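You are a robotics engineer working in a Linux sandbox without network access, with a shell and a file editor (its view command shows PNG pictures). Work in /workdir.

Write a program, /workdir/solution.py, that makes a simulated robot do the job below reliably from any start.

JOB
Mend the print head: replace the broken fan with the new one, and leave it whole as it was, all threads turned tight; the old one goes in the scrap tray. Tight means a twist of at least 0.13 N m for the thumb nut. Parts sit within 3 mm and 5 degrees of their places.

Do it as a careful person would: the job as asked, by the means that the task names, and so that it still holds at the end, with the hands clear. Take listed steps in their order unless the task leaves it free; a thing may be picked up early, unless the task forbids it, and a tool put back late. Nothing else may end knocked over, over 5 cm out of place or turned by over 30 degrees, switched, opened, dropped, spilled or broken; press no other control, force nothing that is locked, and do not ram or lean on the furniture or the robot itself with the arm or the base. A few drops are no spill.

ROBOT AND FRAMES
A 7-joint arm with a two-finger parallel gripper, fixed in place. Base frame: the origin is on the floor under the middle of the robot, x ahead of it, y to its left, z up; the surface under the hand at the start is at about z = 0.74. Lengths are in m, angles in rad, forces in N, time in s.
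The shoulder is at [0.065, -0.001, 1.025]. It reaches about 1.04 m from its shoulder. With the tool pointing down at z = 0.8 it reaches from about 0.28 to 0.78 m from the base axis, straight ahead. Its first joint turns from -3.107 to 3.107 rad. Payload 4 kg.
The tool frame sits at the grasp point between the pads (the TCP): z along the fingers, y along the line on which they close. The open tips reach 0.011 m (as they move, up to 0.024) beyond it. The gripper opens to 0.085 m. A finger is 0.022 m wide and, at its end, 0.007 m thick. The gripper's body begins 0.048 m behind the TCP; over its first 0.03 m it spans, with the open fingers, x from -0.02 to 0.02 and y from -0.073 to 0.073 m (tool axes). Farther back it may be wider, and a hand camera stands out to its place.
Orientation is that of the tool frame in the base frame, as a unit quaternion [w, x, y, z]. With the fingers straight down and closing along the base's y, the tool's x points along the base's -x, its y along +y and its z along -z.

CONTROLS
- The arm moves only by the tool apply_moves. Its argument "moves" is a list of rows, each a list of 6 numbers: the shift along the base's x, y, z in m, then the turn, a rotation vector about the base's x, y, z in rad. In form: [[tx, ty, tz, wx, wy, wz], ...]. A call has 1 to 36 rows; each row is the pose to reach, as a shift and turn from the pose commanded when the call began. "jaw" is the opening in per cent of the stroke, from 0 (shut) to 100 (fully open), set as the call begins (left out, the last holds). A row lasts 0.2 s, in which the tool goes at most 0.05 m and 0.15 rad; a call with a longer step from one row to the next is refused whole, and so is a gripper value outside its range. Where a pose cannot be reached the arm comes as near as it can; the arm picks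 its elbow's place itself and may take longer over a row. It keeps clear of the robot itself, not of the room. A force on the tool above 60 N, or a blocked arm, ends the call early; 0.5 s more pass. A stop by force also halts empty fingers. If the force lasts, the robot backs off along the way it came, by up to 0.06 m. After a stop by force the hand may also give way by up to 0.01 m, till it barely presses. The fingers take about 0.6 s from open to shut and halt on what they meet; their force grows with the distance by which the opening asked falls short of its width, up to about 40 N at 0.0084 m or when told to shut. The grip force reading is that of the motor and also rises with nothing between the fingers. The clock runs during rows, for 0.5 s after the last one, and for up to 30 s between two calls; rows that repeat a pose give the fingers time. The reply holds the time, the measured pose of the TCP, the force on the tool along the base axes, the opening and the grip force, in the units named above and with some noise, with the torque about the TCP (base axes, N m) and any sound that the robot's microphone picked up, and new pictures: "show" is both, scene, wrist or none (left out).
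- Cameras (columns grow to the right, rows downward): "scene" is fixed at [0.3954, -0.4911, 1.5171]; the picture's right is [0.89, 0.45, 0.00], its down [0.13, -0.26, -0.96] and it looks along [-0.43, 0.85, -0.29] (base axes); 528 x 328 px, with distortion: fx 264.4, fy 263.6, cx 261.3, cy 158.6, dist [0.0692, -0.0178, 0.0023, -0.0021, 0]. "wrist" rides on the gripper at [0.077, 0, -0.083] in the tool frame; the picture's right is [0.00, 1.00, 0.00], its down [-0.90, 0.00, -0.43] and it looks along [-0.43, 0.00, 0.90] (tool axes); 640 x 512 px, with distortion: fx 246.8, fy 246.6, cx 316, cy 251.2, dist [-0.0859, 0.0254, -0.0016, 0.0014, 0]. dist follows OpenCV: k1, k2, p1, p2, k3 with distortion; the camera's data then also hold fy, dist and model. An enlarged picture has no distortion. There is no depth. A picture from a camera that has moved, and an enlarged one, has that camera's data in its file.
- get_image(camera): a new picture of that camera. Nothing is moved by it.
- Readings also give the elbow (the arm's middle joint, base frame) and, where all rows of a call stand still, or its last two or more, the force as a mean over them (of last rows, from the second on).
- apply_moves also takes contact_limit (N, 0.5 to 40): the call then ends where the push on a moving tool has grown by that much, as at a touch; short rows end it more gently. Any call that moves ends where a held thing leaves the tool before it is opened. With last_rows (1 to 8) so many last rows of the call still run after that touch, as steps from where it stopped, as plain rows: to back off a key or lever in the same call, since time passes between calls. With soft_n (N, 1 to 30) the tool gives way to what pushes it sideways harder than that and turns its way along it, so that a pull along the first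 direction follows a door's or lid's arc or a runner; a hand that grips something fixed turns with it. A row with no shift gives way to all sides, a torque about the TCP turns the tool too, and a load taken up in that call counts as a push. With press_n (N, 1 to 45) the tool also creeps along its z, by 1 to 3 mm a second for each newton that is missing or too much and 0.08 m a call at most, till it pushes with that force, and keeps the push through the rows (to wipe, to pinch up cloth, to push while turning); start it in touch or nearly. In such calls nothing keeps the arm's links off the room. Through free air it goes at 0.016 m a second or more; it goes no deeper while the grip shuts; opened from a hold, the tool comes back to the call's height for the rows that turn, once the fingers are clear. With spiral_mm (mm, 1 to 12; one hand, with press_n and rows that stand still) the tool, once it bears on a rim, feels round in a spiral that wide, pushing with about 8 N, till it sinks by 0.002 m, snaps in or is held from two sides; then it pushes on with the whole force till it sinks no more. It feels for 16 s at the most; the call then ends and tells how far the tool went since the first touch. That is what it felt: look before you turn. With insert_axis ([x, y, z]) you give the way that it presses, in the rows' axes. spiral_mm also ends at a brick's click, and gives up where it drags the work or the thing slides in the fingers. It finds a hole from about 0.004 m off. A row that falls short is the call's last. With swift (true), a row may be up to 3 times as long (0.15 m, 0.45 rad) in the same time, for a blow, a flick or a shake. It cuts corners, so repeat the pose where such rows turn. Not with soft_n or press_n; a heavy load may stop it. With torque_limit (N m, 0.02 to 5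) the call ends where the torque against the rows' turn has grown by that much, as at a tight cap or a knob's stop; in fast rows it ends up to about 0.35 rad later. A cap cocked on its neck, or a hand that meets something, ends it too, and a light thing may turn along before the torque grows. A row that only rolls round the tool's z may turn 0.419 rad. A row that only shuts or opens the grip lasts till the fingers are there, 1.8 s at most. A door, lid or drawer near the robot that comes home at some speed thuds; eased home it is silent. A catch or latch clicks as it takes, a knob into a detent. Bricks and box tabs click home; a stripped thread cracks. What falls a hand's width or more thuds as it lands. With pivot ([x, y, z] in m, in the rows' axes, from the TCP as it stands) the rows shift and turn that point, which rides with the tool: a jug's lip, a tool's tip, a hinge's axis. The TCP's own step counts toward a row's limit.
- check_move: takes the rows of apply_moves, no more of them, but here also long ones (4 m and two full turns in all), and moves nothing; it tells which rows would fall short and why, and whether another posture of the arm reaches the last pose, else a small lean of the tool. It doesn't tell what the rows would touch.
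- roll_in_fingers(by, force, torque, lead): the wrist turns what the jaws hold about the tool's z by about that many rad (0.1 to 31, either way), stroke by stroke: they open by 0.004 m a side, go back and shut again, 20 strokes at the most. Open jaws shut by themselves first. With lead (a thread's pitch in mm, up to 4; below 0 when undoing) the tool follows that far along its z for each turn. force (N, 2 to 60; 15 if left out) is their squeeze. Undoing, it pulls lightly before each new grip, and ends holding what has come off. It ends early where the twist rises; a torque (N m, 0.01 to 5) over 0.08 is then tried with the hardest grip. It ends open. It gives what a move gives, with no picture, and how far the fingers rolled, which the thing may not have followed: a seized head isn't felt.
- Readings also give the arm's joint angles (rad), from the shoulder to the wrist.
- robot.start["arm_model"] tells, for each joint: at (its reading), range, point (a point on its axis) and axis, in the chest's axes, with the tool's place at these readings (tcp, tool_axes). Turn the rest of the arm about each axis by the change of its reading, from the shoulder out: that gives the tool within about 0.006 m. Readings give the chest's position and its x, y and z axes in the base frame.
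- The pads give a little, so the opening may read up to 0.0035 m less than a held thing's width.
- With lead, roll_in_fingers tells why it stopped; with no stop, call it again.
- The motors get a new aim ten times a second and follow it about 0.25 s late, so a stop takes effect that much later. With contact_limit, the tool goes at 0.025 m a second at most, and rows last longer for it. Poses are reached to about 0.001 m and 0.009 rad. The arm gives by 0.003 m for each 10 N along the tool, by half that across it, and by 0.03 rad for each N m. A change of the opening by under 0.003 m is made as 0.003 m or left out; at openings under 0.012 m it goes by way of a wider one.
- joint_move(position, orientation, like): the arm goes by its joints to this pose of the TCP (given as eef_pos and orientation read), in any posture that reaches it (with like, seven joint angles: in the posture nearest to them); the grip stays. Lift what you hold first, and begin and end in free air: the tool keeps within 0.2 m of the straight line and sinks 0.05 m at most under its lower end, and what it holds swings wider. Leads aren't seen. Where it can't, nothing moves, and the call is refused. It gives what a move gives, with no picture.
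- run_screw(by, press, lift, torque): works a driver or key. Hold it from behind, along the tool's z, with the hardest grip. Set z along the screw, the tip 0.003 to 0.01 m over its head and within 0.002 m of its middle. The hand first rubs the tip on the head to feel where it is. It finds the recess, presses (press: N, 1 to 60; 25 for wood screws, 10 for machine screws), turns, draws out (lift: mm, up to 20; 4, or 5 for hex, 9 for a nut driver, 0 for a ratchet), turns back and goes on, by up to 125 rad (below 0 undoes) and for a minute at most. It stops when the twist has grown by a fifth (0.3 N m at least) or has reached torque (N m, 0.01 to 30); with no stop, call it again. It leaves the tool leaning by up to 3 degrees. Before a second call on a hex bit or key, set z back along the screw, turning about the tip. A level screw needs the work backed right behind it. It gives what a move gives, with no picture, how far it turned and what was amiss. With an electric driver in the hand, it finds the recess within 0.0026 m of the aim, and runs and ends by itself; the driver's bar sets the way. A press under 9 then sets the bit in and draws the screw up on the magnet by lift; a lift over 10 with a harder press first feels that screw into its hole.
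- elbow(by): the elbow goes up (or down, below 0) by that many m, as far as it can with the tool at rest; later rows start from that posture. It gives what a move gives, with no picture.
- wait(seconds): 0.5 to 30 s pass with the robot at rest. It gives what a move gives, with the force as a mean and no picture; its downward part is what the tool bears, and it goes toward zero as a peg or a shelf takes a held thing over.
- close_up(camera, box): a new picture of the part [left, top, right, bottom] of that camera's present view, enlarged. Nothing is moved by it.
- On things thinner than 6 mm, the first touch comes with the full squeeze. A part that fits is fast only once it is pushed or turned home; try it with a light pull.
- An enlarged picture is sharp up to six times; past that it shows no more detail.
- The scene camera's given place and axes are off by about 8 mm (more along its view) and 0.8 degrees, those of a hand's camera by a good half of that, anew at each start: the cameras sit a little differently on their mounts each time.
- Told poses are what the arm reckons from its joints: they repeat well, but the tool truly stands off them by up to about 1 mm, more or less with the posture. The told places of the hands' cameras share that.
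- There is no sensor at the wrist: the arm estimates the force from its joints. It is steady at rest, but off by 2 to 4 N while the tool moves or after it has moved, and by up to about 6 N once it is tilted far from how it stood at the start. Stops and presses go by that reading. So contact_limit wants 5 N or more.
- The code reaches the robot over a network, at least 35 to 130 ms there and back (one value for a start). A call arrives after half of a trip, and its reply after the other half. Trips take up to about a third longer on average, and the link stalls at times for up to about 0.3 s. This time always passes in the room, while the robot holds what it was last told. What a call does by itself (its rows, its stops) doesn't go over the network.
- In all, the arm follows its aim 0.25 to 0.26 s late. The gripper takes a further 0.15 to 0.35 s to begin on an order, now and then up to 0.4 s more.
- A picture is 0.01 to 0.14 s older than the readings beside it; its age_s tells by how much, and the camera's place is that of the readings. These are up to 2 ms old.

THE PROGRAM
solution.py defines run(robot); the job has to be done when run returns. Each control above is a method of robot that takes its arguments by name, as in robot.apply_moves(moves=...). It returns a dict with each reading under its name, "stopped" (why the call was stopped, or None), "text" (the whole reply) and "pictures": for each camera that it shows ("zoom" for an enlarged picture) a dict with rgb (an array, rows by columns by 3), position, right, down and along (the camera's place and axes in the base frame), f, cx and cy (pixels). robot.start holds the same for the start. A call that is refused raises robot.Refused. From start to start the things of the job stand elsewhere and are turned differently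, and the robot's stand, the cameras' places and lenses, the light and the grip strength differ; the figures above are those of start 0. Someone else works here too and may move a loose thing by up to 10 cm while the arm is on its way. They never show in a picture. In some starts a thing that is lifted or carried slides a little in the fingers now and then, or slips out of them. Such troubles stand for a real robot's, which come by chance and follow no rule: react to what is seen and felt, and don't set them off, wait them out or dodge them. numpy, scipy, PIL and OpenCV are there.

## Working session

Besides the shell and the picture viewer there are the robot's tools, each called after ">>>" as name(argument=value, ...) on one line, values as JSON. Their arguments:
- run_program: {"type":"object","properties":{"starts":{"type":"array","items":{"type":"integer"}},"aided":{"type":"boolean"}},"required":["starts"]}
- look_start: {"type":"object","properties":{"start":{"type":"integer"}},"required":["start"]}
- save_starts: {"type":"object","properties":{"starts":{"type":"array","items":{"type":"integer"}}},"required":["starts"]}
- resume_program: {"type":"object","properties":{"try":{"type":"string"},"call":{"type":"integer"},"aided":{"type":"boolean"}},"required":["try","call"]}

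Start 0 reads:
time: 0.0
eef_pos: [0.1376, 0.439, 1.0628]
orientation: [0.0, 0.0, 1.0, 0.0]
ft_force: [0.0, 0.0, 0.0]
ft_torque: [0.0, 0.0, 0.0]
grip_width: 0.0853
finger_force: 0.0
joint angles: [1.339, 0.33, -0.077, 1.405, 0.024, 1.407, 1.726]
elbow: [0.096, 0.1311, 1.423]
chest position: [0.0, 0.0, 1.0249]
chest axes: [[1.0, 0.0004, 0.0], [-0.0004, 1.0, 0.0], [0.0, 0.0, 1.0]]
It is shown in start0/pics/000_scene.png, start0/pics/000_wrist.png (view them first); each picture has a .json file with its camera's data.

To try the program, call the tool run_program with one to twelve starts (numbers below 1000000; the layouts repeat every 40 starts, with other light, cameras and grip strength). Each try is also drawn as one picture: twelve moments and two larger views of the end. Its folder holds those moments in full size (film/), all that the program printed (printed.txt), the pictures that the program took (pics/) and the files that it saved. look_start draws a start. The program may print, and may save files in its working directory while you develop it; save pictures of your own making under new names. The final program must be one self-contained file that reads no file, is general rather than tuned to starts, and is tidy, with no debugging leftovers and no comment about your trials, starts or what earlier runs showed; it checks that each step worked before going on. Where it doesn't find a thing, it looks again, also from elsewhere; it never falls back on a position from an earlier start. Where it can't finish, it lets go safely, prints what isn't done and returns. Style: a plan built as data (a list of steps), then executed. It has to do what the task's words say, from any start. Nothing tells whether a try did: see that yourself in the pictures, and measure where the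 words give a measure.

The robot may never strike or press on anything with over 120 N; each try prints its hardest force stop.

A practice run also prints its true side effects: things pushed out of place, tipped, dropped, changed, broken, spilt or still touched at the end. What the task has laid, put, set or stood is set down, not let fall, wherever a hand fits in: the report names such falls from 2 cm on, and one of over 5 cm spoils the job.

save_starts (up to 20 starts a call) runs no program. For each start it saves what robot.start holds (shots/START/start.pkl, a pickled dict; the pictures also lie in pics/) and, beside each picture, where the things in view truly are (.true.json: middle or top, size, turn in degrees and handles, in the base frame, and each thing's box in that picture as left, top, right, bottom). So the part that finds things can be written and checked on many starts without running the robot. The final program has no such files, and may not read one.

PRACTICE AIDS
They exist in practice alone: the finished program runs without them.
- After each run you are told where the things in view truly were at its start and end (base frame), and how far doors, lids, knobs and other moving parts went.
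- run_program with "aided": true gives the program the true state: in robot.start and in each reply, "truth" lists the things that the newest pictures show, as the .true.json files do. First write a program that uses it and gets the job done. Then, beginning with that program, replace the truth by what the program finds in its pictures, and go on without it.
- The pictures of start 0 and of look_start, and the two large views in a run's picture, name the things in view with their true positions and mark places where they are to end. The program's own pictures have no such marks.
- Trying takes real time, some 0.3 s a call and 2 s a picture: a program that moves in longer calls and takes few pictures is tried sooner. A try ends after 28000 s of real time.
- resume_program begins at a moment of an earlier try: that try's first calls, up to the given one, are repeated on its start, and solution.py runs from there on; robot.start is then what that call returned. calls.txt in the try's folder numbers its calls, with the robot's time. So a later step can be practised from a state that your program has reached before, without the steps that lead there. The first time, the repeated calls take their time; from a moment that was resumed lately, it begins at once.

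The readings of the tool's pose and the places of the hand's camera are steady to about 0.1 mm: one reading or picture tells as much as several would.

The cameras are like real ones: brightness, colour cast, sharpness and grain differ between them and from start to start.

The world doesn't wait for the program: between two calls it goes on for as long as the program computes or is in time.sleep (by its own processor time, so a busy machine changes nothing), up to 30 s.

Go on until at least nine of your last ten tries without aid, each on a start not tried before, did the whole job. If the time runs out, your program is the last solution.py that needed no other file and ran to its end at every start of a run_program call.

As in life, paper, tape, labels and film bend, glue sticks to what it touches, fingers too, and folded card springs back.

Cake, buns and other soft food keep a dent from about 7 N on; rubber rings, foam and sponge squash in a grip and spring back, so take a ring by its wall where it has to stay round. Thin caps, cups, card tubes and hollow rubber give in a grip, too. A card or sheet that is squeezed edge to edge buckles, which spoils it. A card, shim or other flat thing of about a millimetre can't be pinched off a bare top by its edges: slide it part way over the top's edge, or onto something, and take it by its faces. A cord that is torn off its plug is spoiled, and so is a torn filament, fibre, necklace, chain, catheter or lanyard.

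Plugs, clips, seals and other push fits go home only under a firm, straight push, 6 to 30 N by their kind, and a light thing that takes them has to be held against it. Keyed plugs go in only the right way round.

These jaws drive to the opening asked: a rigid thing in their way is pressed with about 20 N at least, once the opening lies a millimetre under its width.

```bash
cd /workdir; ls -laR . | head -50; cat start0/pics/*.json
```

```text
.:
total 16
drwxr-xr-x  4 agent agent 4096 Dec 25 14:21 .
drwxr-xr-x 22 root  root  4096 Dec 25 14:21 ..
drwxr-xr-x  2 agent agent 4096 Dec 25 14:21 pics
drwxr-xr-x  3 agent agent 4096 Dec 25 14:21 start0

./pics:
total 8
drwxr-xr-x 2 agent agent 4096 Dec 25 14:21 .
drwxr-xr-x 4 agent agent 4096 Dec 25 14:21 ..

./start0:
total 12
drwxr-xr-x 3 agent agent 4096 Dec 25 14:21 .
drwxr-xr-x 4 agent agent 4096 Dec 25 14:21 ..
drwxr-xr-x 2 agent agent 4096 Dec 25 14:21 pics

./start0/pics:
total 696
drwxr-xr-x 2 agent agent   4096 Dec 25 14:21 .
drwxr-xr-x 3 agent agent   4096 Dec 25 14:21 ..
-rw-r--r-- 1 agent agent    277 Jan  1  1970 000_scene.json
-rw-r--r-- 1 agent agent 284464 Jan  1  1970 000_scene.png
-rw-r--r-- 1 agent agent    272 Jan  1  1970 000_wrist.json
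-rw-r--r-- 1 agent agent 407722 Jan  1  1970 000_wrist.png
{"position": [0.3954, -0.4911, 1.5171], "right": [0.8913, 0.4534, 0.0], "down": [0.1327, -0.2609, -0.9562], "along": [-0.4335, 0.8523, -0.2927], "f": 264.4, "cx": 261.3, "cy": 158.6, "fy": 263.6, "dist": [0.0692, -0.0178, 0.0023, -0.0021, 0], "model": "radial", "age_s": 0.095}{"position": [0.0599, 0.4394, 1.1455], "right": [-0.0014, 1.0, 0.0008], "down": [0.902, 0.0009, 0.4317], "along": [0.4317, 0.0014, -0.902], "f": 246.8, "cx": 316.0, "cy": 251.2, "fy": 246.6, "dist": [-0.0859, 0.0254, -0.0016, 0.0014, 0], "model": "radial", "age_s": 0.036}
```

View /workdir/start0/pics/000_scene.png

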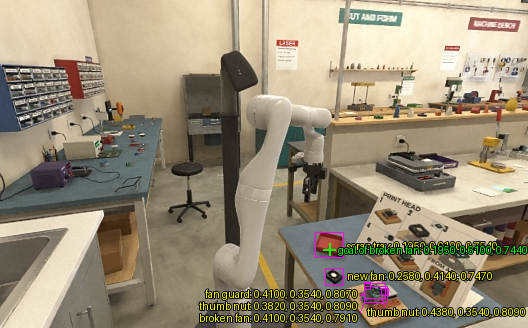

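View /workdir/start0/pics/000_wrist.png

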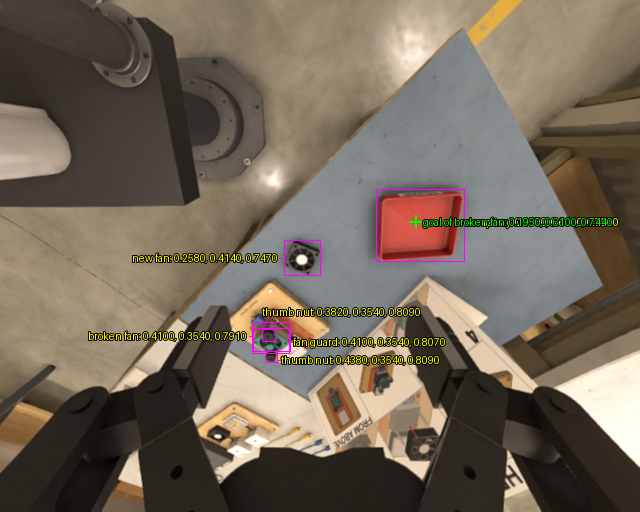

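>>> save_starts(starts=[0,1,2,3,4,5,6,7,8,9,10,11,12,13,14,15,16,17,18,19])

```text
shots/0: start.pkl, pics/000_scene.true.json, pics/000_wrist.true.json
shots/1: start.pkl, pics/000_scene.true.json, pics/000_wrist.true.json
shots/2: start.pkl, pics/000_scene.true.json, pics/000_wrist.true.json
shots/3: start.pkl, pics/000_scene.true.json, pics/000_wrist.true.json
shots/4: start.pkl, pics/000_scene.true.json, pics/000_wrist.true.json
shots/5: start.pkl, pics/000_scene.true.json, pics/000_wrist.true.json
shots/6: start.pkl, pics/000_scene.true.json, pics/000_wrist.true.json
shots/7: start.pkl, pics/000_scene.true.json, pics/000_wrist.true.json
shots/8: start.pkl, pics/000_scene.true.json, pics/000_wrist.true.json
shots/9: start.pkl, pics/000_scene.true.json, pics/000_wrist.true.json
shots/10: start.pkl, pics/000_scene.true.json, pics/000_wrist.true.json
shots/11: start.pkl, pics/000_scene.true.json, pics/000_wrist.true.json
shots/12: start.pkl, pics/000_scene.true.json, pics/000_wrist.true.json
shots/13: start.pkl, pics/000_scene.true.json, pics/000_wrist.true.json
shots/14: start.pkl, pics/000_scene.true.json, pics/000_wrist.true.json
shots/15: start.pkl, pics/000_scene.true.json, pics/000_wrist.true.json
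shots/16: start.pkl, pics/000_scene.true.json, pics/000_wrist.true.json
shots/17: start.pkl, pics/000_scene.true.json, pics/000_wrist.true.json
shots/18: start.pkl, pics/000_scene.true.json, pics/000_wrist.true.json
shots/19: start.pkl, pics/000_scene.true.json, pics/000_wrist.true.json
```

>>> look_start(start=1)

```text
time: 0.0
eef_pos: [0.0234, 0.4594, 1.0319]
orientation: [0.0, -0.001, 1.0, 0.0]
ft_force: [0.0, 0.0, 0.0]
ft_torque: [0.0, 0.0, 0.0]
grip_width: 0.0852
finger_force: 0.1
joint angles: [1.632, 0.379, -0.021, 1.431, 0.007, 1.332, 1.489]
elbow: [0.0561, 0.1549, 1.416]
chest position: [-0.0003, 0.0, 1.0249]
chest axes: [[1.0, 0.0004, 0.0], [-0.0004, 1.0, 0.0], [0.0, 0.0, 1.0]]
pictures: runs/002_start1/pics/000_scene.png, runs/002_start1/pics/000_wrist.png
```

>>> save_starts(starts=[20,21,22,23,24,25,26,27,28,29,30,31,32,33,34,35,36,37,38,39])

```text
shots/20: start.pkl, pics/000_scene.true.json, pics/000_wrist.true.json
shots/21: start.pkl, pics/000_scene.true.json, pics/000_wrist.true.json
shots/22: start.pkl, pics/000_scene.true.json, pics/000_wrist.true.json
shots/23: start.pkl, pics/000_scene.true.json, pics/000_wrist.true.json
shots/24: start.pkl, pics/000_scene.true.json, pics/000_wrist.true.json
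shots/25: start.pkl, pics/000_scene.true.json, pics/000_wrist.true.json
shots/26: start.pkl, pics/000_scene.true.json, pics/000_wrist.true.json
shots/27: start.pkl, pics/000_scene.true.json, pics/000_wrist.true.json
shots/28: start.pkl, pics/000_scene.true.json, pics/000_wrist.true.json
shots/29: start.pkl, pics/000_scene.true.json, pics/000_wrist.true.json
shots/30: start.pkl, pics/000_scene.true.json, pics/000_wrist.true.json
shots/31: start.pkl, pics/000_scene.true.json, pics/000_wrist.true.json
shots/32: start.pkl, pics/000_scene.true.json, pics/000_wrist.true.json
shots/33: start.pkl, pics/000_scene.true.json, pics/000_wrist.true.json
shots/34: start.pkl, pics/000_scene.true.json, pics/000_wrist.true.json
shots/35: start.pkl, pics/000_scene.true.json, pics/000_wrist.true.json
shots/36: start.pkl, pics/000_scene.true.json, pics/000_wrist.true.json
shots/37: start.pkl, pics/000_scene.true.json, pics/000_wrist.true.json
shots/38: start.pkl, pics/000_scene.true.json, pics/000_wrist.true.json
shots/39: start.pkl, pics/000_scene.true.json, pics/000_wrist.true.json
```

```bash
cd /workdir; cat shots/0/pics/000_wrist.true.json; echo; cat shots/0/pics/000_scene.true.json; echo; ls shots/0/pics; python3 -c "
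import pickle
d=pickle.load(open('shots/0/start.pkl','rb'))
for k,v in d.items():
    if k=='pictures':
        for c,p in v.items():
            print(c,{kk:(vv if kk!='rgb' else vv.shape) for kk,vv in p.items()})
    else: print(k,v)
"; nproc; free -g; python3 -V; pip list 2>/dev/null
```

```text
{"time_s": 0.0, "things": [{"name": "new fan", "centre": [0.258, 0.414, 0.747], "size": [0.05, 0.05, 0.015], "yaw": -24.0, "tilt": 0, "foot_top_z": [0.74, 0.755], "box": [284, 240, 320, 275]}, {"name": "fan guard", "centre": [0.41, 0.354, 0.807], "size": [0.051, 0.051, 0.016], "yaw": -45.0, "tilt": 0, "foot_top_z": [0.799, 0.815], "box": [252, 328, 289, 353]}, {"name": "thumb nut", "centre": [0.382, 0.354, 0.809], "size": [0.02, 0.019, 0.013], "yaw": -45.0, "tilt": 0, "foot_top_z": [0.803, 0.816], "box": [262, 329, 275, 341]}, {"name": "thumb nut", "centre": [0.438, 0.354, 0.809], "size": [0.02, 0.019, 0.013], "yaw": -45.0, "tilt": 0, "foot_top_z": [0.803, 0.816], "box": [265, 351, 277, 362]}, {"name": "broken fan", "centre": [0.41, 0.354, 0.791], "size": [0.05, 0.05, 0.015], "yaw": -45.0, "tilt": 0, "foot_top_z": [0.784, 0.799], "box": [253, 322, 290, 351]}, {"name": "scrap tray", "top": [0.195, 0.61, 0.744], "size": [0.116, 0.096], "yaw": -85.0}, {"name": "scrap tray", "centre": [0.195, 0.61, 0.754], "size": [0.13, 0.11, 0.028], "yaw": -85.0, "tilt": 0, "foot_top_z": [0.74, 0.768], "box": [376, 189, 464, 261]}]}
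{"time_s": 0.0, "things": [{"name": "new fan", "centre": [0.258, 0.414, 0.747], "size": [0.05, 0.05, 0.015], "yaw": -24.0, "tilt": 0, "foot_top_z": [0.74, 0.755], "box": [325, 268, 343, 285]}, {"name": "fan guard", "centre": [0.41, 0.354, 0.807], "size": [0.051, 0.051, 0.016], "yaw": -45.0, "tilt": 0, "foot_top_z": [0.799, 0.815], "box": [364, 283, 385, 298]}, {"name": "thumb nut", "centre": [0.382, 0.354, 0.809], "size": [0.02, 0.019, 0.013], "yaw": -45.0, "tilt": 0, "foot_top_z": [0.803, 0.816], "box": [364, 282, 370, 289]}, {"name": "thumb nut", "centre": [0.438, 0.354, 0.809], "size": [0.02, 0.019, 0.013], "yaw": -45.0, "tilt": 0, "foot_top_z": [0.803, 0.816], "box": [381, 288, 388, 295]}, {"name": "broken fan", "centre": [0.41, 0.354, 0.791], "size": [0.05, 0.05, 0.015], "yaw": -45.0, "tilt": 0, "foot_top_z": [0.784, 0.799], "box": [364, 286, 387, 302]}, {"name": "scrap tray", "top": [0.195, 0.61, 0.744], "size": [0.116, 0.096], "yaw": -85.0}, {"name": "scrap tray", "centre": [0.195, 0.61, 0.754], "size": [0.13, 0.11, 0.028], "yaw": -85.0, "tilt": 0, "foot_top_z": [0.74, 0.768], "box": [315, 232, 343, 257]}]}
000_scene.json
000_scene.png
000_scene.true.json
000_wrist.json
000_wrist.png
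000_wrist.true.json
stopped None
text time: 0.0
eef_pos: [0.1376, 0.439, 1.0628]
orientation: [0.0, 0.0, 1.0, 0.0]
ft_force: [0.0, 0.0, 0.0]
ft_torque: [0.0, 0.0, 0.0]
grip_width: 0.0853
finger_force: 0.0
joint angles: [1.339, 0.33, -0.077, 1.405, 0.024, 1.407, 1.726]
elbow: [0.096, 0.1311, 1.423]
chest position: [0.0, 0.0, 1.0249]
chest axes: [[1.0, 0.0004, 0.0], [-0.0004, 1.0, 0.0], [0.0, 0.0, 1.0]]
time 0.0
eef_pos [0.1376, 0.439, 1.0628]
orientation [0.0, 0.0, 1.0, 0.0]
ft_force [0.0, 0.0, 0.0]
ft_torque [0.0, 0.0, 0.0]
grip_width 0.0853
finger_force 0.0
joint angles [1.339, 0.33, -0.077, 1.405, 0.024, 1.407, 1.726]
elbow [0.096, 0.1311, 1.423]
chest position [0.0, 0.0, 1.0249]
chest axes [[1.0, 0.0004, 0.0], [-0.0004, 1.0, 0.0], [0.0, 0.0, 1.0]]
scene {'position': array([ 0.3954, -0.4911,  1.5171]), 'right': array([0.8913, 0.4534, 0.    ]), 'down': array([ 0.1327, -0.2609, -0.9562]), 'along': array([-0.4335,  0.8523, -0.2927]), 'f': 264.4, 'cx': 261.3, 'cy': 158.6, 'fy': 263.6, 'dist': array([ 0.0692, -0.0178,  0.0023, -0.0021,  0.    ]), 'model': 'radial', 'age_s': 0.095, 'rgb': (328, 528, 3)}
wrist {'position': array([0.0599, 0.4394, 1.1455]), 'right': array([-1.4e-03,  1.0e+00,  8.0e-04]), 'down': array([9.020e-01, 9.000e-04, 4.317e-01]), 'along': array([ 0.4317,  0.0014, -0.902 ]), 'f': 246.8, 'cx': 316.0, 'cy': 251.2, 'fy': 246.6, 'dist': array([-0.0859,  0.0254, -0.0016,  0.0014,  0.    ]), 'model': 'radial', 'age_s': 0.036, 'rgb': (512, 640, 3)}
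arm_model {'at': [1.33867, 0.33039, -0.07732, 1.40412, 0.02513, 1.40761, 1.72613], 'range': [[-3.05433, 3.05433], [-2.19911, 2.19911], [-3.05433, 3.05433], [0.03491, 2.53073], [-3.05433, 3.05433], [-2.04204, 2.04204], [-3.05433, 3.05433]], 'point': [[0.06, 0.0, -0.1284], [0.0652, -0.0012, 0.0], [0.0871, 0.0637, 0.199], [0.0965, 0.1311, 0.3982], [0.122, 0.3354, 0.3645], [0.1379, 0.4387, 0.3474], [0.1378, 0.4388, 0.1799]], 'axis': [[0.0, 0.0, 1.0], [-0.9732, 0.2301, 0.0], [-0.0746, -0.3157, -0.9459], [-0.9871, 0.1583, 0.0251], [-0.1523, -0.975, 0.1621], [-0.988, 0.1543, 0.0002], [0.0001, -0.0004, 1.0]], 'slides': [False, False, False, False, False, False, False], 'tcp': [0.1377, 0.4388, 0.0379], 'tool_axes': [[-1.0, -0.0005, 0.0001], [-0.0005, 1.0, 0.0004], [-0.0001, 0.0004, -1.0]]}
2
               total        used        free      shared  buff/cache   available
Mem:               3           0           3           0           0           3
Swap:              0           0           0
Python 3.13.15
```

```bash
cd /workdir; python3 -c "
import cv2, scipy, numpy, PIL; print(cv2.__version__, scipy.__version__, numpy.__version__, PIL.__version__)
import json,pickle,numpy as np
for s in range(40):
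    d=pickle.load(open(f'shots/{s}/start.pkl','rb'))
    t=json.load(open(f'shots/{s}/pics/000_wrist.true.json'))['things']
    t2=json.load(open(f'shots/{s}/pics/000_scene.true.json'))['things']
    print(s,d['eef_pos'],d['orientation'], len(t),len(t2))
    for x in t:
        if 'centre' in x: print('    ',x['name'],x['centre'],x['size'],x['yaw'],x['foot_top_z'])
" | head -300
```

```text
4.12.0 1.16.1 2.3.5 12.3.0
0 [0.1376, 0.439, 1.0628] [0.0, 0.0, 1.0, 0.0] 7 7
     new fan [0.258, 0.414, 0.747] [0.05, 0.05, 0.015] -24.0 [0.74, 0.755]
     fan guard [0.41, 0.354, 0.807] [0.051, 0.051, 0.016] -45.0 [0.799, 0.815]
     thumb nut [0.382, 0.354, 0.809] [0.02, 0.019, 0.013] -45.0 [0.803, 0.816]
     thumb nut [0.438, 0.354, 0.809] [0.02, 0.019, 0.013] -45.0 [0.803, 0.816]
     broken fan [0.41, 0.354, 0.791] [0.05, 0.05, 0.015] -45.0 [0.784, 0.799]
     scrap tray [0.195, 0.61, 0.754] [0.13, 0.11, 0.028] -85.0 [0.74, 0.768]
1 [0.0234, 0.4594, 1.0319] [0.0, -0.001, 1.0, 0.0] 6 6
     new fan [0.287, 0.683, 0.747] [0.05, 0.05, 0.015] 49.0 [0.74, 0.755]
     fan guard [0.587, 0.389, 0.807] [0.051, 0.051, 0.016] -45.0 [0.799, 0.815]
     thumb nut [0.558, 0.389, 0.809] [0.02, 0.019, 0.013] -45.0 [0.803, 0.816]
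     thumb nut [0.615, 0.389, 0.809] [0.02, 0.019, 0.013] -45.0 [0.803, 0.816]
     broken fan [0.587, 0.389, 0.791] [0.05, 0.05, 0.015] -45.0 [0.784, 0.799]
2 [0.1248, 0.4679, 1.0073] [0.0, 0.0, 1.0, 0.0] 7 7
     new fan [0.068, 0.623, 0.747] [0.05, 0.05, 0.015] 37.0 [0.74, 0.755]
     fan guard [0.445, 0.389, 0.807] [0.051, 0.051, 0.016] -45.0 [0.799, 0.815]
     thumb nut [0.417, 0.389, 0.809] [0.02, 0.019, 0.013] -45.0 [0.803, 0.816]
     thumb nut [0.474, 0.389, 0.809] [0.02, 0.019, 0.013] -45.0 [0.803, 0.816]
     broken fan [0.445, 0.389, 0.791] [0.05, 0.05, 0.015] -45.0 [0.784, 0.799]
     scrap tray [0.27, 0.571, 0.754] [0.13, 0.11, 0.028] 58.0 [0.74, 0.768]
3 [0.3603, 0.2855, 1.0158] [0.0, 0.001, 1.0, 0.0] 7 7
     new fan [0.348, 0.444, 0.747] [0.05, 0.05, 0.015] 158.0 [0.74, 0.755]
     fan guard [0.622, 0.283, 0.807] [0.051, 0.051, 0.016] -45.0 [0.799, 0.815]
     thumb nut [0.594, 0.283, 0.809] [0.02, 0.019, 0.013] -45.0 [0.803, 0.816]
     thumb nut [0.65, 0.283, 0.809] [0.02, 0.019, 0.013] -45.0 [0.803, 0.816]
     broken fan [0.622, 0.283, 0.791] [0.05, 0.05, 0.015] -45.0 [0.784, 0.799]
     scrap tray [0.449, 0.544, 0.754] [0.13, 0.11, 0.028] 9.0 [0.74, 0.768]
4 [0.4501, 0.0933, 1.0904] [0.0, 0.0, 1.0, 0.0] 6 6
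     new fan [0.302, 0.487, 0.747] [0.05, 0.05, 0.015] 58.0 [0.74, 0.755]
     fan guard [0.41, 0.354, 0.807] [0.051, 0.051, 0.016] -45.0 [0.799, 0.815]
     thumb nut [0.382, 0.354, 0.809] [0.02, 0.019, 0.013] -45.0 [0.803, 0.816]
     thumb nut [0.438, 0.354, 0.809] [0.02, 0.019, 0.013] -45.0 [0.803, 0.816]
     broken fan [0.41, 0.354, 0.791] [0.05, 0.05, 0.015] -45.0 [0.784, 0.799]
5 [0.3178, 0.3322, 1.086] [0.0, -0.001, 1.0, 0.0] 7 7
     new fan [0.277, 0.551, 0.747] [0.05, 0.05, 0.015] -41.0 [0.74, 0.755]
     fan guard [0.551, 0.283, 0.807] [0.051, 0.051, 0.016] -45.0 [0.799, 0.815]
     thumb nut [0.523, 0.283, 0.809] [0.02, 0.019, 0.013] -45.0 [0.803, 0.816]
     thumb nut [0.58, 0.283, 0.809] [0.02, 0.019, 0.013] -45.0 [0.803, 0.816]
     broken fan [0.551, 0.283, 0.791] [0.05, 0.05, 0.015] -45.0 [0.784, 0.799]
     scrap tray [0.443, 0.456, 0.754] [0.13, 0.11, 0.028] 61.0 [0.74, 0.768]
6 [0.0318, 0.3753, 1.0756] [0.001, 0.0, 1.0, 0.0] 7 7
     new fan [0.25, 0.734, 0.747] [0.05, 0.05, 0.015] -145.0 [0.74, 0.755]
     fan guard [0.481, 0.354, 0.807] [0.051, 0.051, 0.016] -45.0 [0.799, 0.815]
     thumb nut [0.452, 0.354, 0.809] [0.02, 0.019, 0.013] -45.0 [0.803, 0.816]
     thumb nut [0.509, 0.354, 0.809] [0.02, 0.019, 0.013] -45.0 [0.803, 0.816]
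     broken fan [0.481, 0.354, 0.791] [0.05, 0.05, 0.015] -45.0 [0.784, 0.799]
     scrap tray [0.195, 0.6, 0.754] [0.13, 0.11, 0.028] 158.0 [0.74, 0.768]
7 [0.4604, 0.0213, 1.1077] [0.001, 0.0, 1.0, 0.0] 6 6
     new fan [0.271, 0.608, 0.747] [0.05, 0.05, 0.015] -66.0 [0.74, 0.755]
     fan guard [0.622, 0.354, 0.807] [0.051, 0.051, 0.016] -45.0 [0.799, 0.815]
     thumb nut [0.594, 0.354, 0.809] [0.02, 0.019, 0.013] -45.0 [0.803, 0.816]
     thumb nut [0.65, 0.354, 0.809] [0.02, 0.019, 0.013] -45.0 [0.803, 0.816]
     broken fan [0.622, 0.354, 0.791] [0.05, 0.05, 0.015] -45.0 [0.784, 0.799]
8 [0.452, 0.0849, 1.0299] [0.0, 0.0, 1.0, 0.0] 6 6
     new fan [0.25, 0.394, 0.747] [0.05, 0.05, 0.015] 25.0 [0.74, 0.755]
     fan guard [0.445, 0.318, 0.807] [0.051, 0.051, 0.016] -45.0 [0.799, 0.815]
     thumb nut [0.417, 0.318, 0.809] [0.02, 0.019, 0.013] -45.0 [0.803, 0.816]
     thumb nut [0.474, 0.318, 0.809] [0.02, 0.019, 0.013] -45.0 [0.803, 0.816]
     broken fan [0.445, 0.318, 0.791] [0.05, 0.05, 0.015] -45.0 [0.784, 0.799]
9 [0.457, 0.0511, 1.0991] [0.0, 0.001, 1.0, 0.0] 7 7
     new fan [0.469, 0.316, 0.747] [0.05, 0.05, 0.015] 90.0 [0.74, 0.755]
     fan guard [0.54, -0.09, 0.807] [0.051, 0.051, 0.016] -90.0 [0.799, 0.815]
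     thumb nut [0.52, -0.07, 0.809] [0.02, 0.019, 0.013] -90.0 [0.803, 0.816]
     thumb nut [0.56, -0.11, 0.809] [0.02, 0.019, 0.013] -90.0 [0.803, 0.816]
     broken fan [0.54, -0.09, 0.791] [0.05, 0.05, 0.015] -90.0 [0.784, 0.799]
     scrap tray [0.617, 0.156, 0.754] [0.13, 0.11, 0.028] -165.0 [0.74, 0.768]
10 [0.2773, 0.2536, 1.1147] [0.0, 0.0, 1.0, 0.0] 6 6
     new fan [0.553, 0.467, 0.747] [0.05, 0.05, 0.015] -75.0 [0.74, 0.755]
     fan guard [0.622, 0.354, 0.807] [0.051, 0.051, 0.016] -45.0 [0.799, 0.815]
     thumb nut [0.594, 0.354, 0.809] [0.02, 0.019, 0.013] -45.0 [0.803, 0.816]
     thumb nut [0.651, 0.354, 0.809] [0.02, 0.019, 0.013] -45.0 [0.803, 0.816]
     broken fan [0.622, 0.354, 0.791] [0.05, 0.05, 0.015] -45.0 [0.784, 0.799]
11 [0.4249, 0.1744, 1.0292] [-0.001, 0.0, 1.0, 0.0] 6 6
     new fan [0.191, 0.677, 0.747] [0.05, 0.05, 0.015] -148.0 [0.74, 0.755]
     fan guard [0.516, 0.318, 0.807] [0.051, 0.051, 0.016] -45.0 [0.799, 0.815]
     thumb nut [0.488, 0.318, 0.809] [0.02, 0.019, 0.013] -45.0 [0.803, 0.816]
     thumb nut [0.544, 0.318, 0.809] [0.02, 0.019, 0.013] -45.0 [0.803, 0.816]
     broken fan [0.516, 0.318, 0.791] [0.05, 0.05, 0.015] -45.0 [0.784, 0.799]
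12 [0.4596, 0.0147, 1.0306] [0.0, 0.0, 1.0, 0.0] 6 6
     new fan [0.408, 0.388, 0.747] [0.05, 0.05, 0.015] -36.0 [0.74, 0.755]
     fan guard [0.622, 0.283, 0.807] [0.051, 0.051, 0.016] -45.0 [0.799, 0.815]
     thumb nut [0.594, 0.283, 0.809] [0.02, 0.019, 0.013] -45.0 [0.803, 0.816]
     thumb nut [0.65, 0.283, 0.809] [0.02, 0.019, 0.013] -45.0 [0.803, 0.816]
     broken fan [0.622, 0.283, 0.791] [0.05, 0.05, 0.015] -45.0 [0.784, 0.799]
13 [0.4615, 0.2872, 1.0268] [0.001, 0.0, 1.0, 0.001] 7 7
     new fan [0.079, 0.58, 0.747] [0.05, 0.05, 0.015] 83.0 [0.74, 0.755]
     fan guard [0.445, 0.318, 0.807] [0.051, 0.051, 0.016] -45.0 [0.799, 0.815]
     thumb nut [0.417, 0.318, 0.809] [0.02, 0.019, 0.013] -45.0 [0.803, 0.816]
     thumb nut [0.474, 0.318, 0.809] [0.02, 0.019, 0.013] -45.0 [0.803, 0.816]
     broken fan [0.445, 0.318, 0.791] [0.05, 0.05, 0.015] -45.0 [0.784, 0.799]
     print head leaflet [0.499, 0.659, 0.873] [0.42, 0.193, 0.265] -37.0 [0.74, 1.005]
14 [0.3327, 0.3096, 1.0236] [0.0, -0.001, 1.0, 0.0] 7 7
     new fan [0.302, 0.433, 0.747] [0.05, 0.05, 0.015] 100.0 [0.74, 0.755]
     fan guard [0.551, 0.283, 0.807] [0.051, 0.051, 0.016] -45.0 [0.799, 0.815]
     thumb nut [0.523, 0.283, 0.809] [0.02, 0.019, 0.013] -45.0 [0.803, 0.816]
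     thumb nut [0.58, 0.283, 0.809] [0.02, 0.019, 0.013] -45.0 [0.803, 0.816]
     broken fan [0.551, 0.283, 0.791] [0.05, 0.05, 0.015] -45.0 [0.784, 0.799]
     scrap tray [0.41, 0.536, 0.754] [0.13, 0.11, 0.028] 13.0 [0.74, 0.768]
15 [0.4235, 0.2121, 1.1055] [0.0, 0.0, 1.0, 0.0] 6 6
     new fan [0.184, 0.709, 0.747] [0.05, 0.05, 0.015] -2.0 [0.74, 0.755]
     fan guard [0.516, 0.389, 0.807] [0.051, 0.051, 0.016] -45.0 [0.799, 0.815]
     thumb nut [0.488, 0.389, 0.809] [0.02, 0.019, 0.013] -45.0 [0.803, 0.816]
     thumb nut [0.544, 0.389, 0.809] [0.02, 0.019, 0.013] -45.0 [0.803, 0.816]
     broken fan [0.516, 0.389, 0.791] [0.05, 0.05, 0.015] -45.0 [0.784, 0.799]
16 [0.1851, 0.4202, 1.0636] [0.0, -0.001, 1.0, -0.001] 7 7
     new fan [0.161, 0.563, 0.747] [0.05, 0.05, 0.015] 87.0 [0.74, 0.755]
     fan guard [0.551, 0.283, 0.807] [0.051, 0.051, 0.016] -45.0 [0.799, 0.815]
     thumb nut [0.523, 0.283, 0.809] [0.02, 0.019, 0.013] -45.0 [0.803, 0.816]
     thumb nut [0.58, 0.283, 0.809] [0.02, 0.019, 0.013] -45.0 [0.803, 0.816]
     broken fan [0.551, 0.283, 0.791] [0.05, 0.05, 0.015] -45.0 [0.784, 0.799]
     scrap tray [0.361, 0.441, 0.754] [0.13, 0.11, 0.028] -124.0 [0.74, 0.768]
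17 [0.1891, 0.4195, 1.0115] [0.0, 0.0, 1.0, 0.0] 8 8
     new fan [0.225, 0.541, 0.747] [0.05, 0.05, 0.015] -123.0 [0.74, 0.755]
     fan guard [0.551, 0.283, 0.807] [0.051, 0.051, 0.016] -45.0 [0.799, 0.815]
     thumb nut [0.523, 0.283, 0.809] [0.02, 0.019, 0.013] -45.0 [0.803, 0.816]
     thumb nut [0.58, 0.283, 0.809] [0.02, 0.019, 0.013] -45.0 [0.803, 0.816]
     broken fan [0.551, 0.283, 0.791] [0.05, 0.05, 0.015] -45.0 [0.784, 0.799]
     scrap tray [0.343, 0.395, 0.754] [0.13, 0.11, 0.028] -113.0 [0.74, 0.768]
     print head leaflet [0.52, 0.666, 0.873] [0.42, 0.193, 0.265] -37.0 [0.74, 1.005]
18 [0.4384, 0.1203, 1.0057] [0.001, 0.0, 1.0, 0.001] 6 6
     new fan [0.315, 0.674, 0.747] [0.05, 0.05, 0.015] -140.0 [0.74, 0.755]
     fan guard [0.551, 0.283, 0.807] [0.051, 0.051, 0.016] -45.0 [0.799, 0.815]
     thumb nut [0.523, 0.283, 0.809] [0.02, 0.019, 0.013] -45.0 [0.803, 0.816]
     thumb nut [0.58, 0.283, 0.809] [0.02, 0.019, 0.013] -45.0 [0.803, 0.816]
     broken fan [0.551, 0.283, 0.791] [0.05, 0.05, 0.015] -45.0 [0.784, 0.799]
19 [0.4943, 0.1921, 1.1083] [0.0, 0.0, 1.0, 0.0] 6 6
     new fan [0.282, 0.665, 0.747] [0.05, 0.05, 0.015] -39.0 [0.74, 0.755]
     fan guard [0.516, 0.389, 0.807] [0.051, 0.051, 0.016] -45.0 [0.799, 0.815]
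     thumb nut [0.488, 0.389, 0.809] [0.02, 0.019, 0.013] -45.0 [0.803, 0.816]
     thumb nut [0.544, 0.389, 0.809] [0.02, 0.019, 0.013] -45.0 [0.803, 0.816]
     broken fan [0.516, 0.389, 0.791] [0.05, 0.05, 0.015] -45.0 [0.784, 0.799]
20 [0.4002, 0.1756, 1.0731] [0.001, 0.001, 1.0, 0.0] 6 6
     new fan [0.297, 0.679, 0.747] [0.05, 0.05, 0.015] -43.0 [0.74, 0.755]
     fan guard [0.622, 0.354, 0.807] [0.051, 0.051, 0.016] -45.0 [0.799, 0.815]
     thumb nut [0.594, 0.354, 0.809] [0.02, 0.019, 0.013] -45.0 [0.803, 0.816]
     thumb nut [0.65, 0.354, 0.809] [0.02, 0.019, 0.013] -45.0 [0.803, 0.816]
     broken fan [0.622, 0.354, 0.791] [0.05, 0.05, 0.015] -45.0 [0.784, 0.799]
21 [0.4464, 0.108, 1.1156] [0.001, -0.003, 1.0, -0.002] 6 6
     new fan [0.359, 0.76, 0.747] [0.05, 0.05, 0.015] -72.0 [0.74, 0.755]
     fan guard [0.551, 0.424, 0.807] [0.051, 0.051, 0.016] -45.0 [0.799, 0.815]
     thumb nut [0.523, 0.424, 0.809] [0.02, 0.019, 0.013] -45.0 [0.803, 0.816]
     thumb nut [0.58, 0.424, 0.809] [0.02, 0.019, 0.013] -45.0 [0.803, 0.816]
     broken fan [0.551, 0.424, 0.791] [0.05, 0.05, 0.015] -45.0 [0.784, 0.799]
22 [0.4858, 0.2433, 1.0158] [-0.001, -0.001, 1.0, 0.0] 6 6
     new fan [0.495, 0.461, 0.747] [0.05, 0.05, 0.015] 83.0 [0.74, 0.755]
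     fan guard [0.657, 0.318, 0.807] [0.051, 0.051, 0.016] -45.0 [0.799, 0.815]
     thumb nut [0.629, 0.318, 0.809] [0.02, 0.019, 0.013] -45.0 [0.803, 0.816]
     thumb nut [0.686, 0.318, 0.809] [0.02, 0.019, 0.013] -45.0 [0.803, 0.816]
     broken fan [0.657, 0.318, 0.791] [0.05, 0.05, 0.015] -45.0 [0.784, 0.799]
23 [0.4591, 0.0264, 1.1147] [0.0, -0.001, 1.0, 0.001] 6 6
     new fan [0.218, 0.639, 0.747] [0.05, 0.05, 0.015] 19.0 [0.74, 0.755]
     fan guard [0.481, 0.354, 0.807] [0.051, 0.051, 0.016] -45.0 [0.799, 0.815]
     thumb nut [0.452, 0.354, 0.809] [0.02, 0.019, 0.013] -45.0 [0.803, 0.816]
     thumb nut [0.509, 0.354, 0.809] [0.02, 0.019, 0.013] -45.0 [0.803, 0.816]
     broken fan [0.481, 0.354, 0.791] [0.05, 0.05, 0.015] -45.0 [0.784, 0.799]
24 [0.3048, 0.344, 1.0923] [0.0, 0.0, 1.0, 0.0] 6 6
     new fan [0.493, 0.437, 0.747] [0.05, 0.05, 0.015] 94.0 [0.74, 0.755]
     fan guard [0.622, 0.354, 0.807] [0.051, 0.051, 0.016] -45.0 [0.799, 0.815]
     thumb nut [0.594, 0.354, 0.809] [0.02, 0.019, 0.013] -45.0 [0.803, 0.816]
     thumb nut [0.651, 0.354, 0.809] [0.02, 0.019, 0.013] -45.0 [0.803, 0.816]
     broken fan [0.622, 0.354, 0.791] [0.05, 0.05, 0.015] -45.0 [0.784, 0.799]
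25 [0.4477, 0.1054, 1.1151] [0.0, 0.0, 1.0, 0.0] 6 6
     new fan [0.021, 0.6, 0.747] [0.05, 0.05, 0.015] 162.0 [0.74, 0.755]
     fan guard [0.41, 0.354, 0.807] [0.051, 0.051, 0.016] -45.0 [0.799, 0.815]
     thumb nut [0.382, 0.354, 0.809] [0.02, 0.019, 0.013] -45.0 [0.803, 0.816]
     thumb nut [0.438, 0.354, 0.809] [0.02, 0.019, 0.013] -45.0 [0.803, 0.816]
     broken fan [0.41, 0.354, 0.791] [0.05, 0.05, 0.015] -45.0 [0.784, 0.799]
26 [0.4611, 0.2497, 1.0323] [0.0, 0.0, 1.0, 0.0] 6 6
     new fan [0.217, 0.629, 0.747] [0.05, 0.05, 0.015] -23.0 [0.74, 0.755]
     fan guard [0.516, 0.389, 0.807] [0.051, 0.051, 0.016] -45.0 [0.799, 0.815]
     thumb nut [0.488, 0.389, 0.809] [0.02, 0.019, 0.013] -45.0 [0.803, 0.816]
     thumb nut [0.544, 0.389, 0.809] [0.02, 0.019, 0.013] -45.0 [0.803, 0.816]
     broken fan [0.516, 0.389, 0.791] [0.05, 0.05, 0.015] -45.0 [0.784, 0.799]
27 [0.1245, 0.4347, 1.0144] [0.0, 0.0, 1.0, 0.0] 7 7
     new fan [0.217, 0.596, 0.747] [0.05, 0.05, 0.015] 60.0 [0.74, 0.755]
     fan guard [0.481, 0.354, 0.807] [0.051, 0.051, 0.016] -45.0 [0.799, 0.815]
     thumb nut [0.452, 0.354, 0.809] [0.02, 0.019, 0.013] -45.0 [0.803, 0.816]
     thumb nut [0.509, 0.354, 0.809] [0.02, 0.019, 0.013] -45.0 [0.803, 0.816]
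     broken fan [0.481, 0.354, 0.791] [0.05, 0.05, 0.015] -45.0 [0.784, 0.799]
     scrap tray [0.328, 0.467, 0.754] [0.13, 0.11, 0.028] 167.0 [0.74, 0.768]
28 [0.5355, 0.092, 1.0054] [-0.001, -0.002, 1.0, 0.0] 6 6
     new fan [0.108, 0.536, 0.747] [0.05, 0.05, 0.015] -159.0 [0.74, 0.755]
     fan guard [0.445, 0.318, 0.807] [0.051, 0.051, 0.016] -45.0 [0.799, 0.815]
     thumb nut [0.417, 0.318, 0.809] [0.02, 0.019, 0.013] -45.0 [0.803, 0.816]
     thumb nut [0.474, 0.318, 0.809] [0.02, 0.019, 0.013] -45.0 [0.803, 0.816]
     broken fan [0.445, 0.318, 0.791] [0.05, 0.05, 0.015] -45.0 [0.784, 0.799]
29 [0.4578, 0.0415, 1.0892] [0.001, 0.001, 1.0, 0.0] 6 6
     new fan [0.244, 0.54, 0.747] [0.05, 0.05, 0.015] 48.0 [0.74, 0.755]
     fan guard [0.516, 0.248, 0.807] [0.051, 0.051, 0.016] -45.0 [0.799, 0.815]
     thumb nut [0.488, 0.248, 0.809] [0.02, 0.019, 0.013] -45.0 [0.803, 0.816]
     thumb nut [0.544, 0.248, 0.809] [0.02, 0.019, 0.013] -45.0 [0.803, 0.816]
     broken fan [0.516, 0.248, 0.791] [0.05, 0.05, 0.015] -45.0 [0.784, 0.799]
30 [0.4661, 0.1564, 1.0784] [0.0, 0.0, 1.0, 0.0] 6 6
     new fan [0.124, 0.678, 0.747] [0.05, 0.05, 0.015] 122.0 [0.74, 0.755]
     fan guard [0.445, 0.389, 0.807] [0.051, 0.051, 0.016] -45.0 [0.799, 0.815]
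     thumb nut [0.417, 0.389, 0.809] [0.02, 0.019, 0.013] -45.0 [0.803, 0.816]
     thumb nut [0.474, 0.389, 0.809] [0.02, 0.019, 0.013] -45.0 [0.803, 0.816]
     broken fan [0.445, 0.389, 0.791] [0.05, 0.05, 0.015] -45.0 [0.784, 0.799]
31 [0.2587, 0.3798, 1.0574] [0.0, 0.0, 1.0, 0.0] 7 7
     new fan [0.286, 0.584, 0.747] [0.05, 0.05, 0.015] -175.0 [0.74, 0.755]
     fan guard [0.587, 0.248, 0.807] [0.051, 0.051, 0.016] -45.0 [0.799, 0.815]
     thumb nut [0.559, 0.248, 0.809] [0.02, 0.019, 0.013] -45.0 [0.803, 0.816]
     thumb nut [0.615, 0.248, 0.809] [0.02, 0.019, 0.013] -45.0 [0.803, 0.816]
     broken fan [0.587, 0.248, 0.791] [0.05, 0.05, 0.015] -45.0 [0.784, 0.799]
     scrap tray [0.38, 0.426, 0.754] [0.13, 0.11, 0.028] -23.0 [0.74, 0.768]
32 [0.1234, 0.4223, 1.0998] [0.0, 0.0, 1.0, 0.0] 6 6
     new fan [0.24, 0.731, 0.747] [0.05, 0.05, 0.015] 135.0 [0.74, 0.755]
     fan guard [0.552, 0.424, 0.807] [0.051, 0.051, 0.016] -45.0 [0.799, 0.815]
     thumb nut [0.523, 0.424, 0.809] [0.02, 0.019, 0.013] -45.0 [0.803, 0.816]
     thumb nut [0.58, 0.424, 0.809] [0.02, 0.019, 0.013] -45.0 [0.803, 0.816]
     broken fan [0.552, 0.424, 0.791] [0.05, 0.05, 0.015] -45.0 [0.784, 0.799]
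33 [0.324, 0.3259, 1.03] [0.0, -0.001, 1.0, -0.001] 6 6
     new fan [0.363, 0.53, 0.747] [0.05, 0.05, 0.015] -114.0 [0.74, 0.755]
     fan guard [0.445, 0.389, 0.807] [0.051, 0.051, 0.016] -45.0 [0.799, 0.815]
     thumb nut [0.417, 0.389, 0.809] [0.02, 0.019, 0.013] -45.0 [0.803, 0.816]
     thumb nut [0.474, 0.389, 0.809] [0.02, 0.019, 0.013] -45.0 [0.803, 0.816]
     broken fan [0.445, 0.389, 0.791] [0.05, 0.05, 0.015] -45.0 [0.784, 0.799]
34 [0.1618, 0.3395, 1.0931] [0.0, 0.0, 1.0, 0.0] 6 6
     new fan [0.313, 0.56, 0.747] [0.05, 0.05, 0.015] 139.0 [0.74, 0.755]
     fan guard [0.516, 0.389, 0.807] [0.051, 0.051, 0.016] -45.0 [0.799, 0.815]
     thumb nut [0.488, 0.389, 0.809] [0.02, 0.019, 0.013] -45.0 [0.803, 0.816]
     thumb nut [0.544, 0.389, 0.809] [0.02, 0.019, 0.013] -45.0 [0.803, 0.816]
     broken fan [0.516, 0.389, 0.791] [0.05, 0.05, 0.015] -45.0 [0.784, 0.799]
35 [0.2811, 0.364, 1.0359] [0.0, -0.001, 1.0, 0.0] 7 7
     new fan [0.316, 0.616, 0.747] [0.05, 0.05, 0.015] -135.0 [0.74, 0.755]
     fan guard [0.587, 0.318, 0.807] [0.051, 0.051, 0.016] -45.0 [0.799, 0.815]
     thumb nut [0.558, 0.318, 0.809] [0.02, 0.019, 0.013] -45.0 [0.803, 0.816]
     thumb nut [0.615, 0.318, 0.809] [0.02, 0.019, 0.013] -45.0 [0.803, 0.816]
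     broken fan [0.587, 0.318, 0.791] [0.05, 0.05, 0.015] -45.0 [0.784, 0.799]
     scrap tray [0.44, 0.402, 0.754] [0.13, 0.11, 0.028] 105.0 [0.74, 0.768]
36 [0.4955, -0.0666, 1.0613] [0.0, -0.001, 1.0, 0.0] 6 6
     new fan [0.484, 0.482, 0.747] [0.05, 0.05, 0.015] -174.0 [0.74, 0.755]
     fan guard [0.657, 0.318, 0.807] [0.051, 0.051, 0.016] -45.0 [0.799, 0.815]
     thumb nut [0.629, 0.318, 0.809] [0.02, 0.019, 0.013] -45.0 [0.803, 0.816]
     thumb nut [0.686, 0.318, 0.809] [0.02, 0.019, 0.013] -45.0 [0.803, 0.816]
     broken fan [0.657, 0.318, 0.791] [0.05, 0.05, 0.015] -45.0 [0.784, 0.799]
37 [0.1765, 0.4247, 1.083] [0.0, 0.0, 1.0, 0.0] 7 7
     new fan [0.299, 0.625, 0.747] [0.05, 0.05, 0.015] 55.0 [0.74, 0.755]
     fan guard [0.551, 0.424, 0.807] [0.051, 0.051, 0.016] -45.0 [0.799, 0.815]
     thumb nut [0.523, 0.424, 0.809] [0.02, 0.019, 0.013] -45.0 [0.803, 0.816]
     thumb nut [0.58, 0.424, 0.809] [0.02, 0.019, 0.013] -45.0 [0.803, 0.816]
     broken fan [0.551, 0.424, 0.791] [0.05, 0.05, 0.015] -45.0 [0.784, 0.799]
     scrap tray [0.213, 0.721, 0.754] [0.13, 0.11, 0.028] -11.0 [0.74, 0.768]
38 [0.4583, 0.0344, 1.0568] [0.0, -0.001, 1.0, 0.0] 6 6
     new fan [0.465, 0.563, 0.747] [0.05, 0.05, 0.015] 151.0 [0.74, 0.755]
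     fan guard [0.587, 0.389, 0.807] [0.051, 0.051, 0.016] -45.0 [0.799, 0.815]
     thumb nut [0.558, 0.389, 0.809] [0.02, 0.019, 0.013] -45.0 [0.803, 0.816]
     thumb nut [0.615, 0.389, 0.809] [0.02, 0.019, 0.013] -45.0 [0.803, 0.816]
     broken fan [0.587, 0.389, 0.791] [0.05, 0.05, 0.015] -45.0 [0.784, 0.799]
39 [0.4255, 0.1731, 1.0661] [0.001, -0.001, 1.0, -0.001] 6 6
     new fan [0.304, 0.533, 0.747] [0.05, 0.05, 0.015] 175.0 [0.74, 0.755]
     fan guard [0.445, 0.389, 0.807] [0.051, 0.051, 0.016] -45.0 [0.799, 0.815]
     thumb nut [0.417, 0.389, 0.809] [0.02, 0.019, 0.013] -45.0 [0.803, 0.816]
     thumb nut [0.474, 0.389, 0.809] [0.02, 0.019, 0.013] -45.0 [0.803, 0.816]
     broken fan [0.445, 0.389, 0.791] [0.05, 0.05, 0.015] -45.0 [0.784, 0.799]
```

```bash
cd /workdir; python3 -c "
import cv2,pickle,numpy as np
for k in range(4):
    ims=[]
    for s in range(k*10,k*10+10):
        d=pickle.load(open(f'shots/{s}/start.pkl','rb'))
        im=d['wrist']['rgb'] if 'wrist' in d else d['pictures']['wrist']['rgb']
        im=cv2.cvtColor(im,cv2.COLOR_RGB2BGR)
        im=cv2.resize(im,(480,384),interpolation=cv2.INTER_AREA)
        cv2.putText(im,str(s),(5,25),0,0.9,(0,255,255),2)
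        ims.append(im)
    ims+= [np.zeros_like(ims[0])]*2
    cv2.imwrite(f'pics/m{k}.png',np.vstack([np.hstack(ims[i*4:i*4+4]) for i in range(3)]))
"
```

```text
(no output)
```

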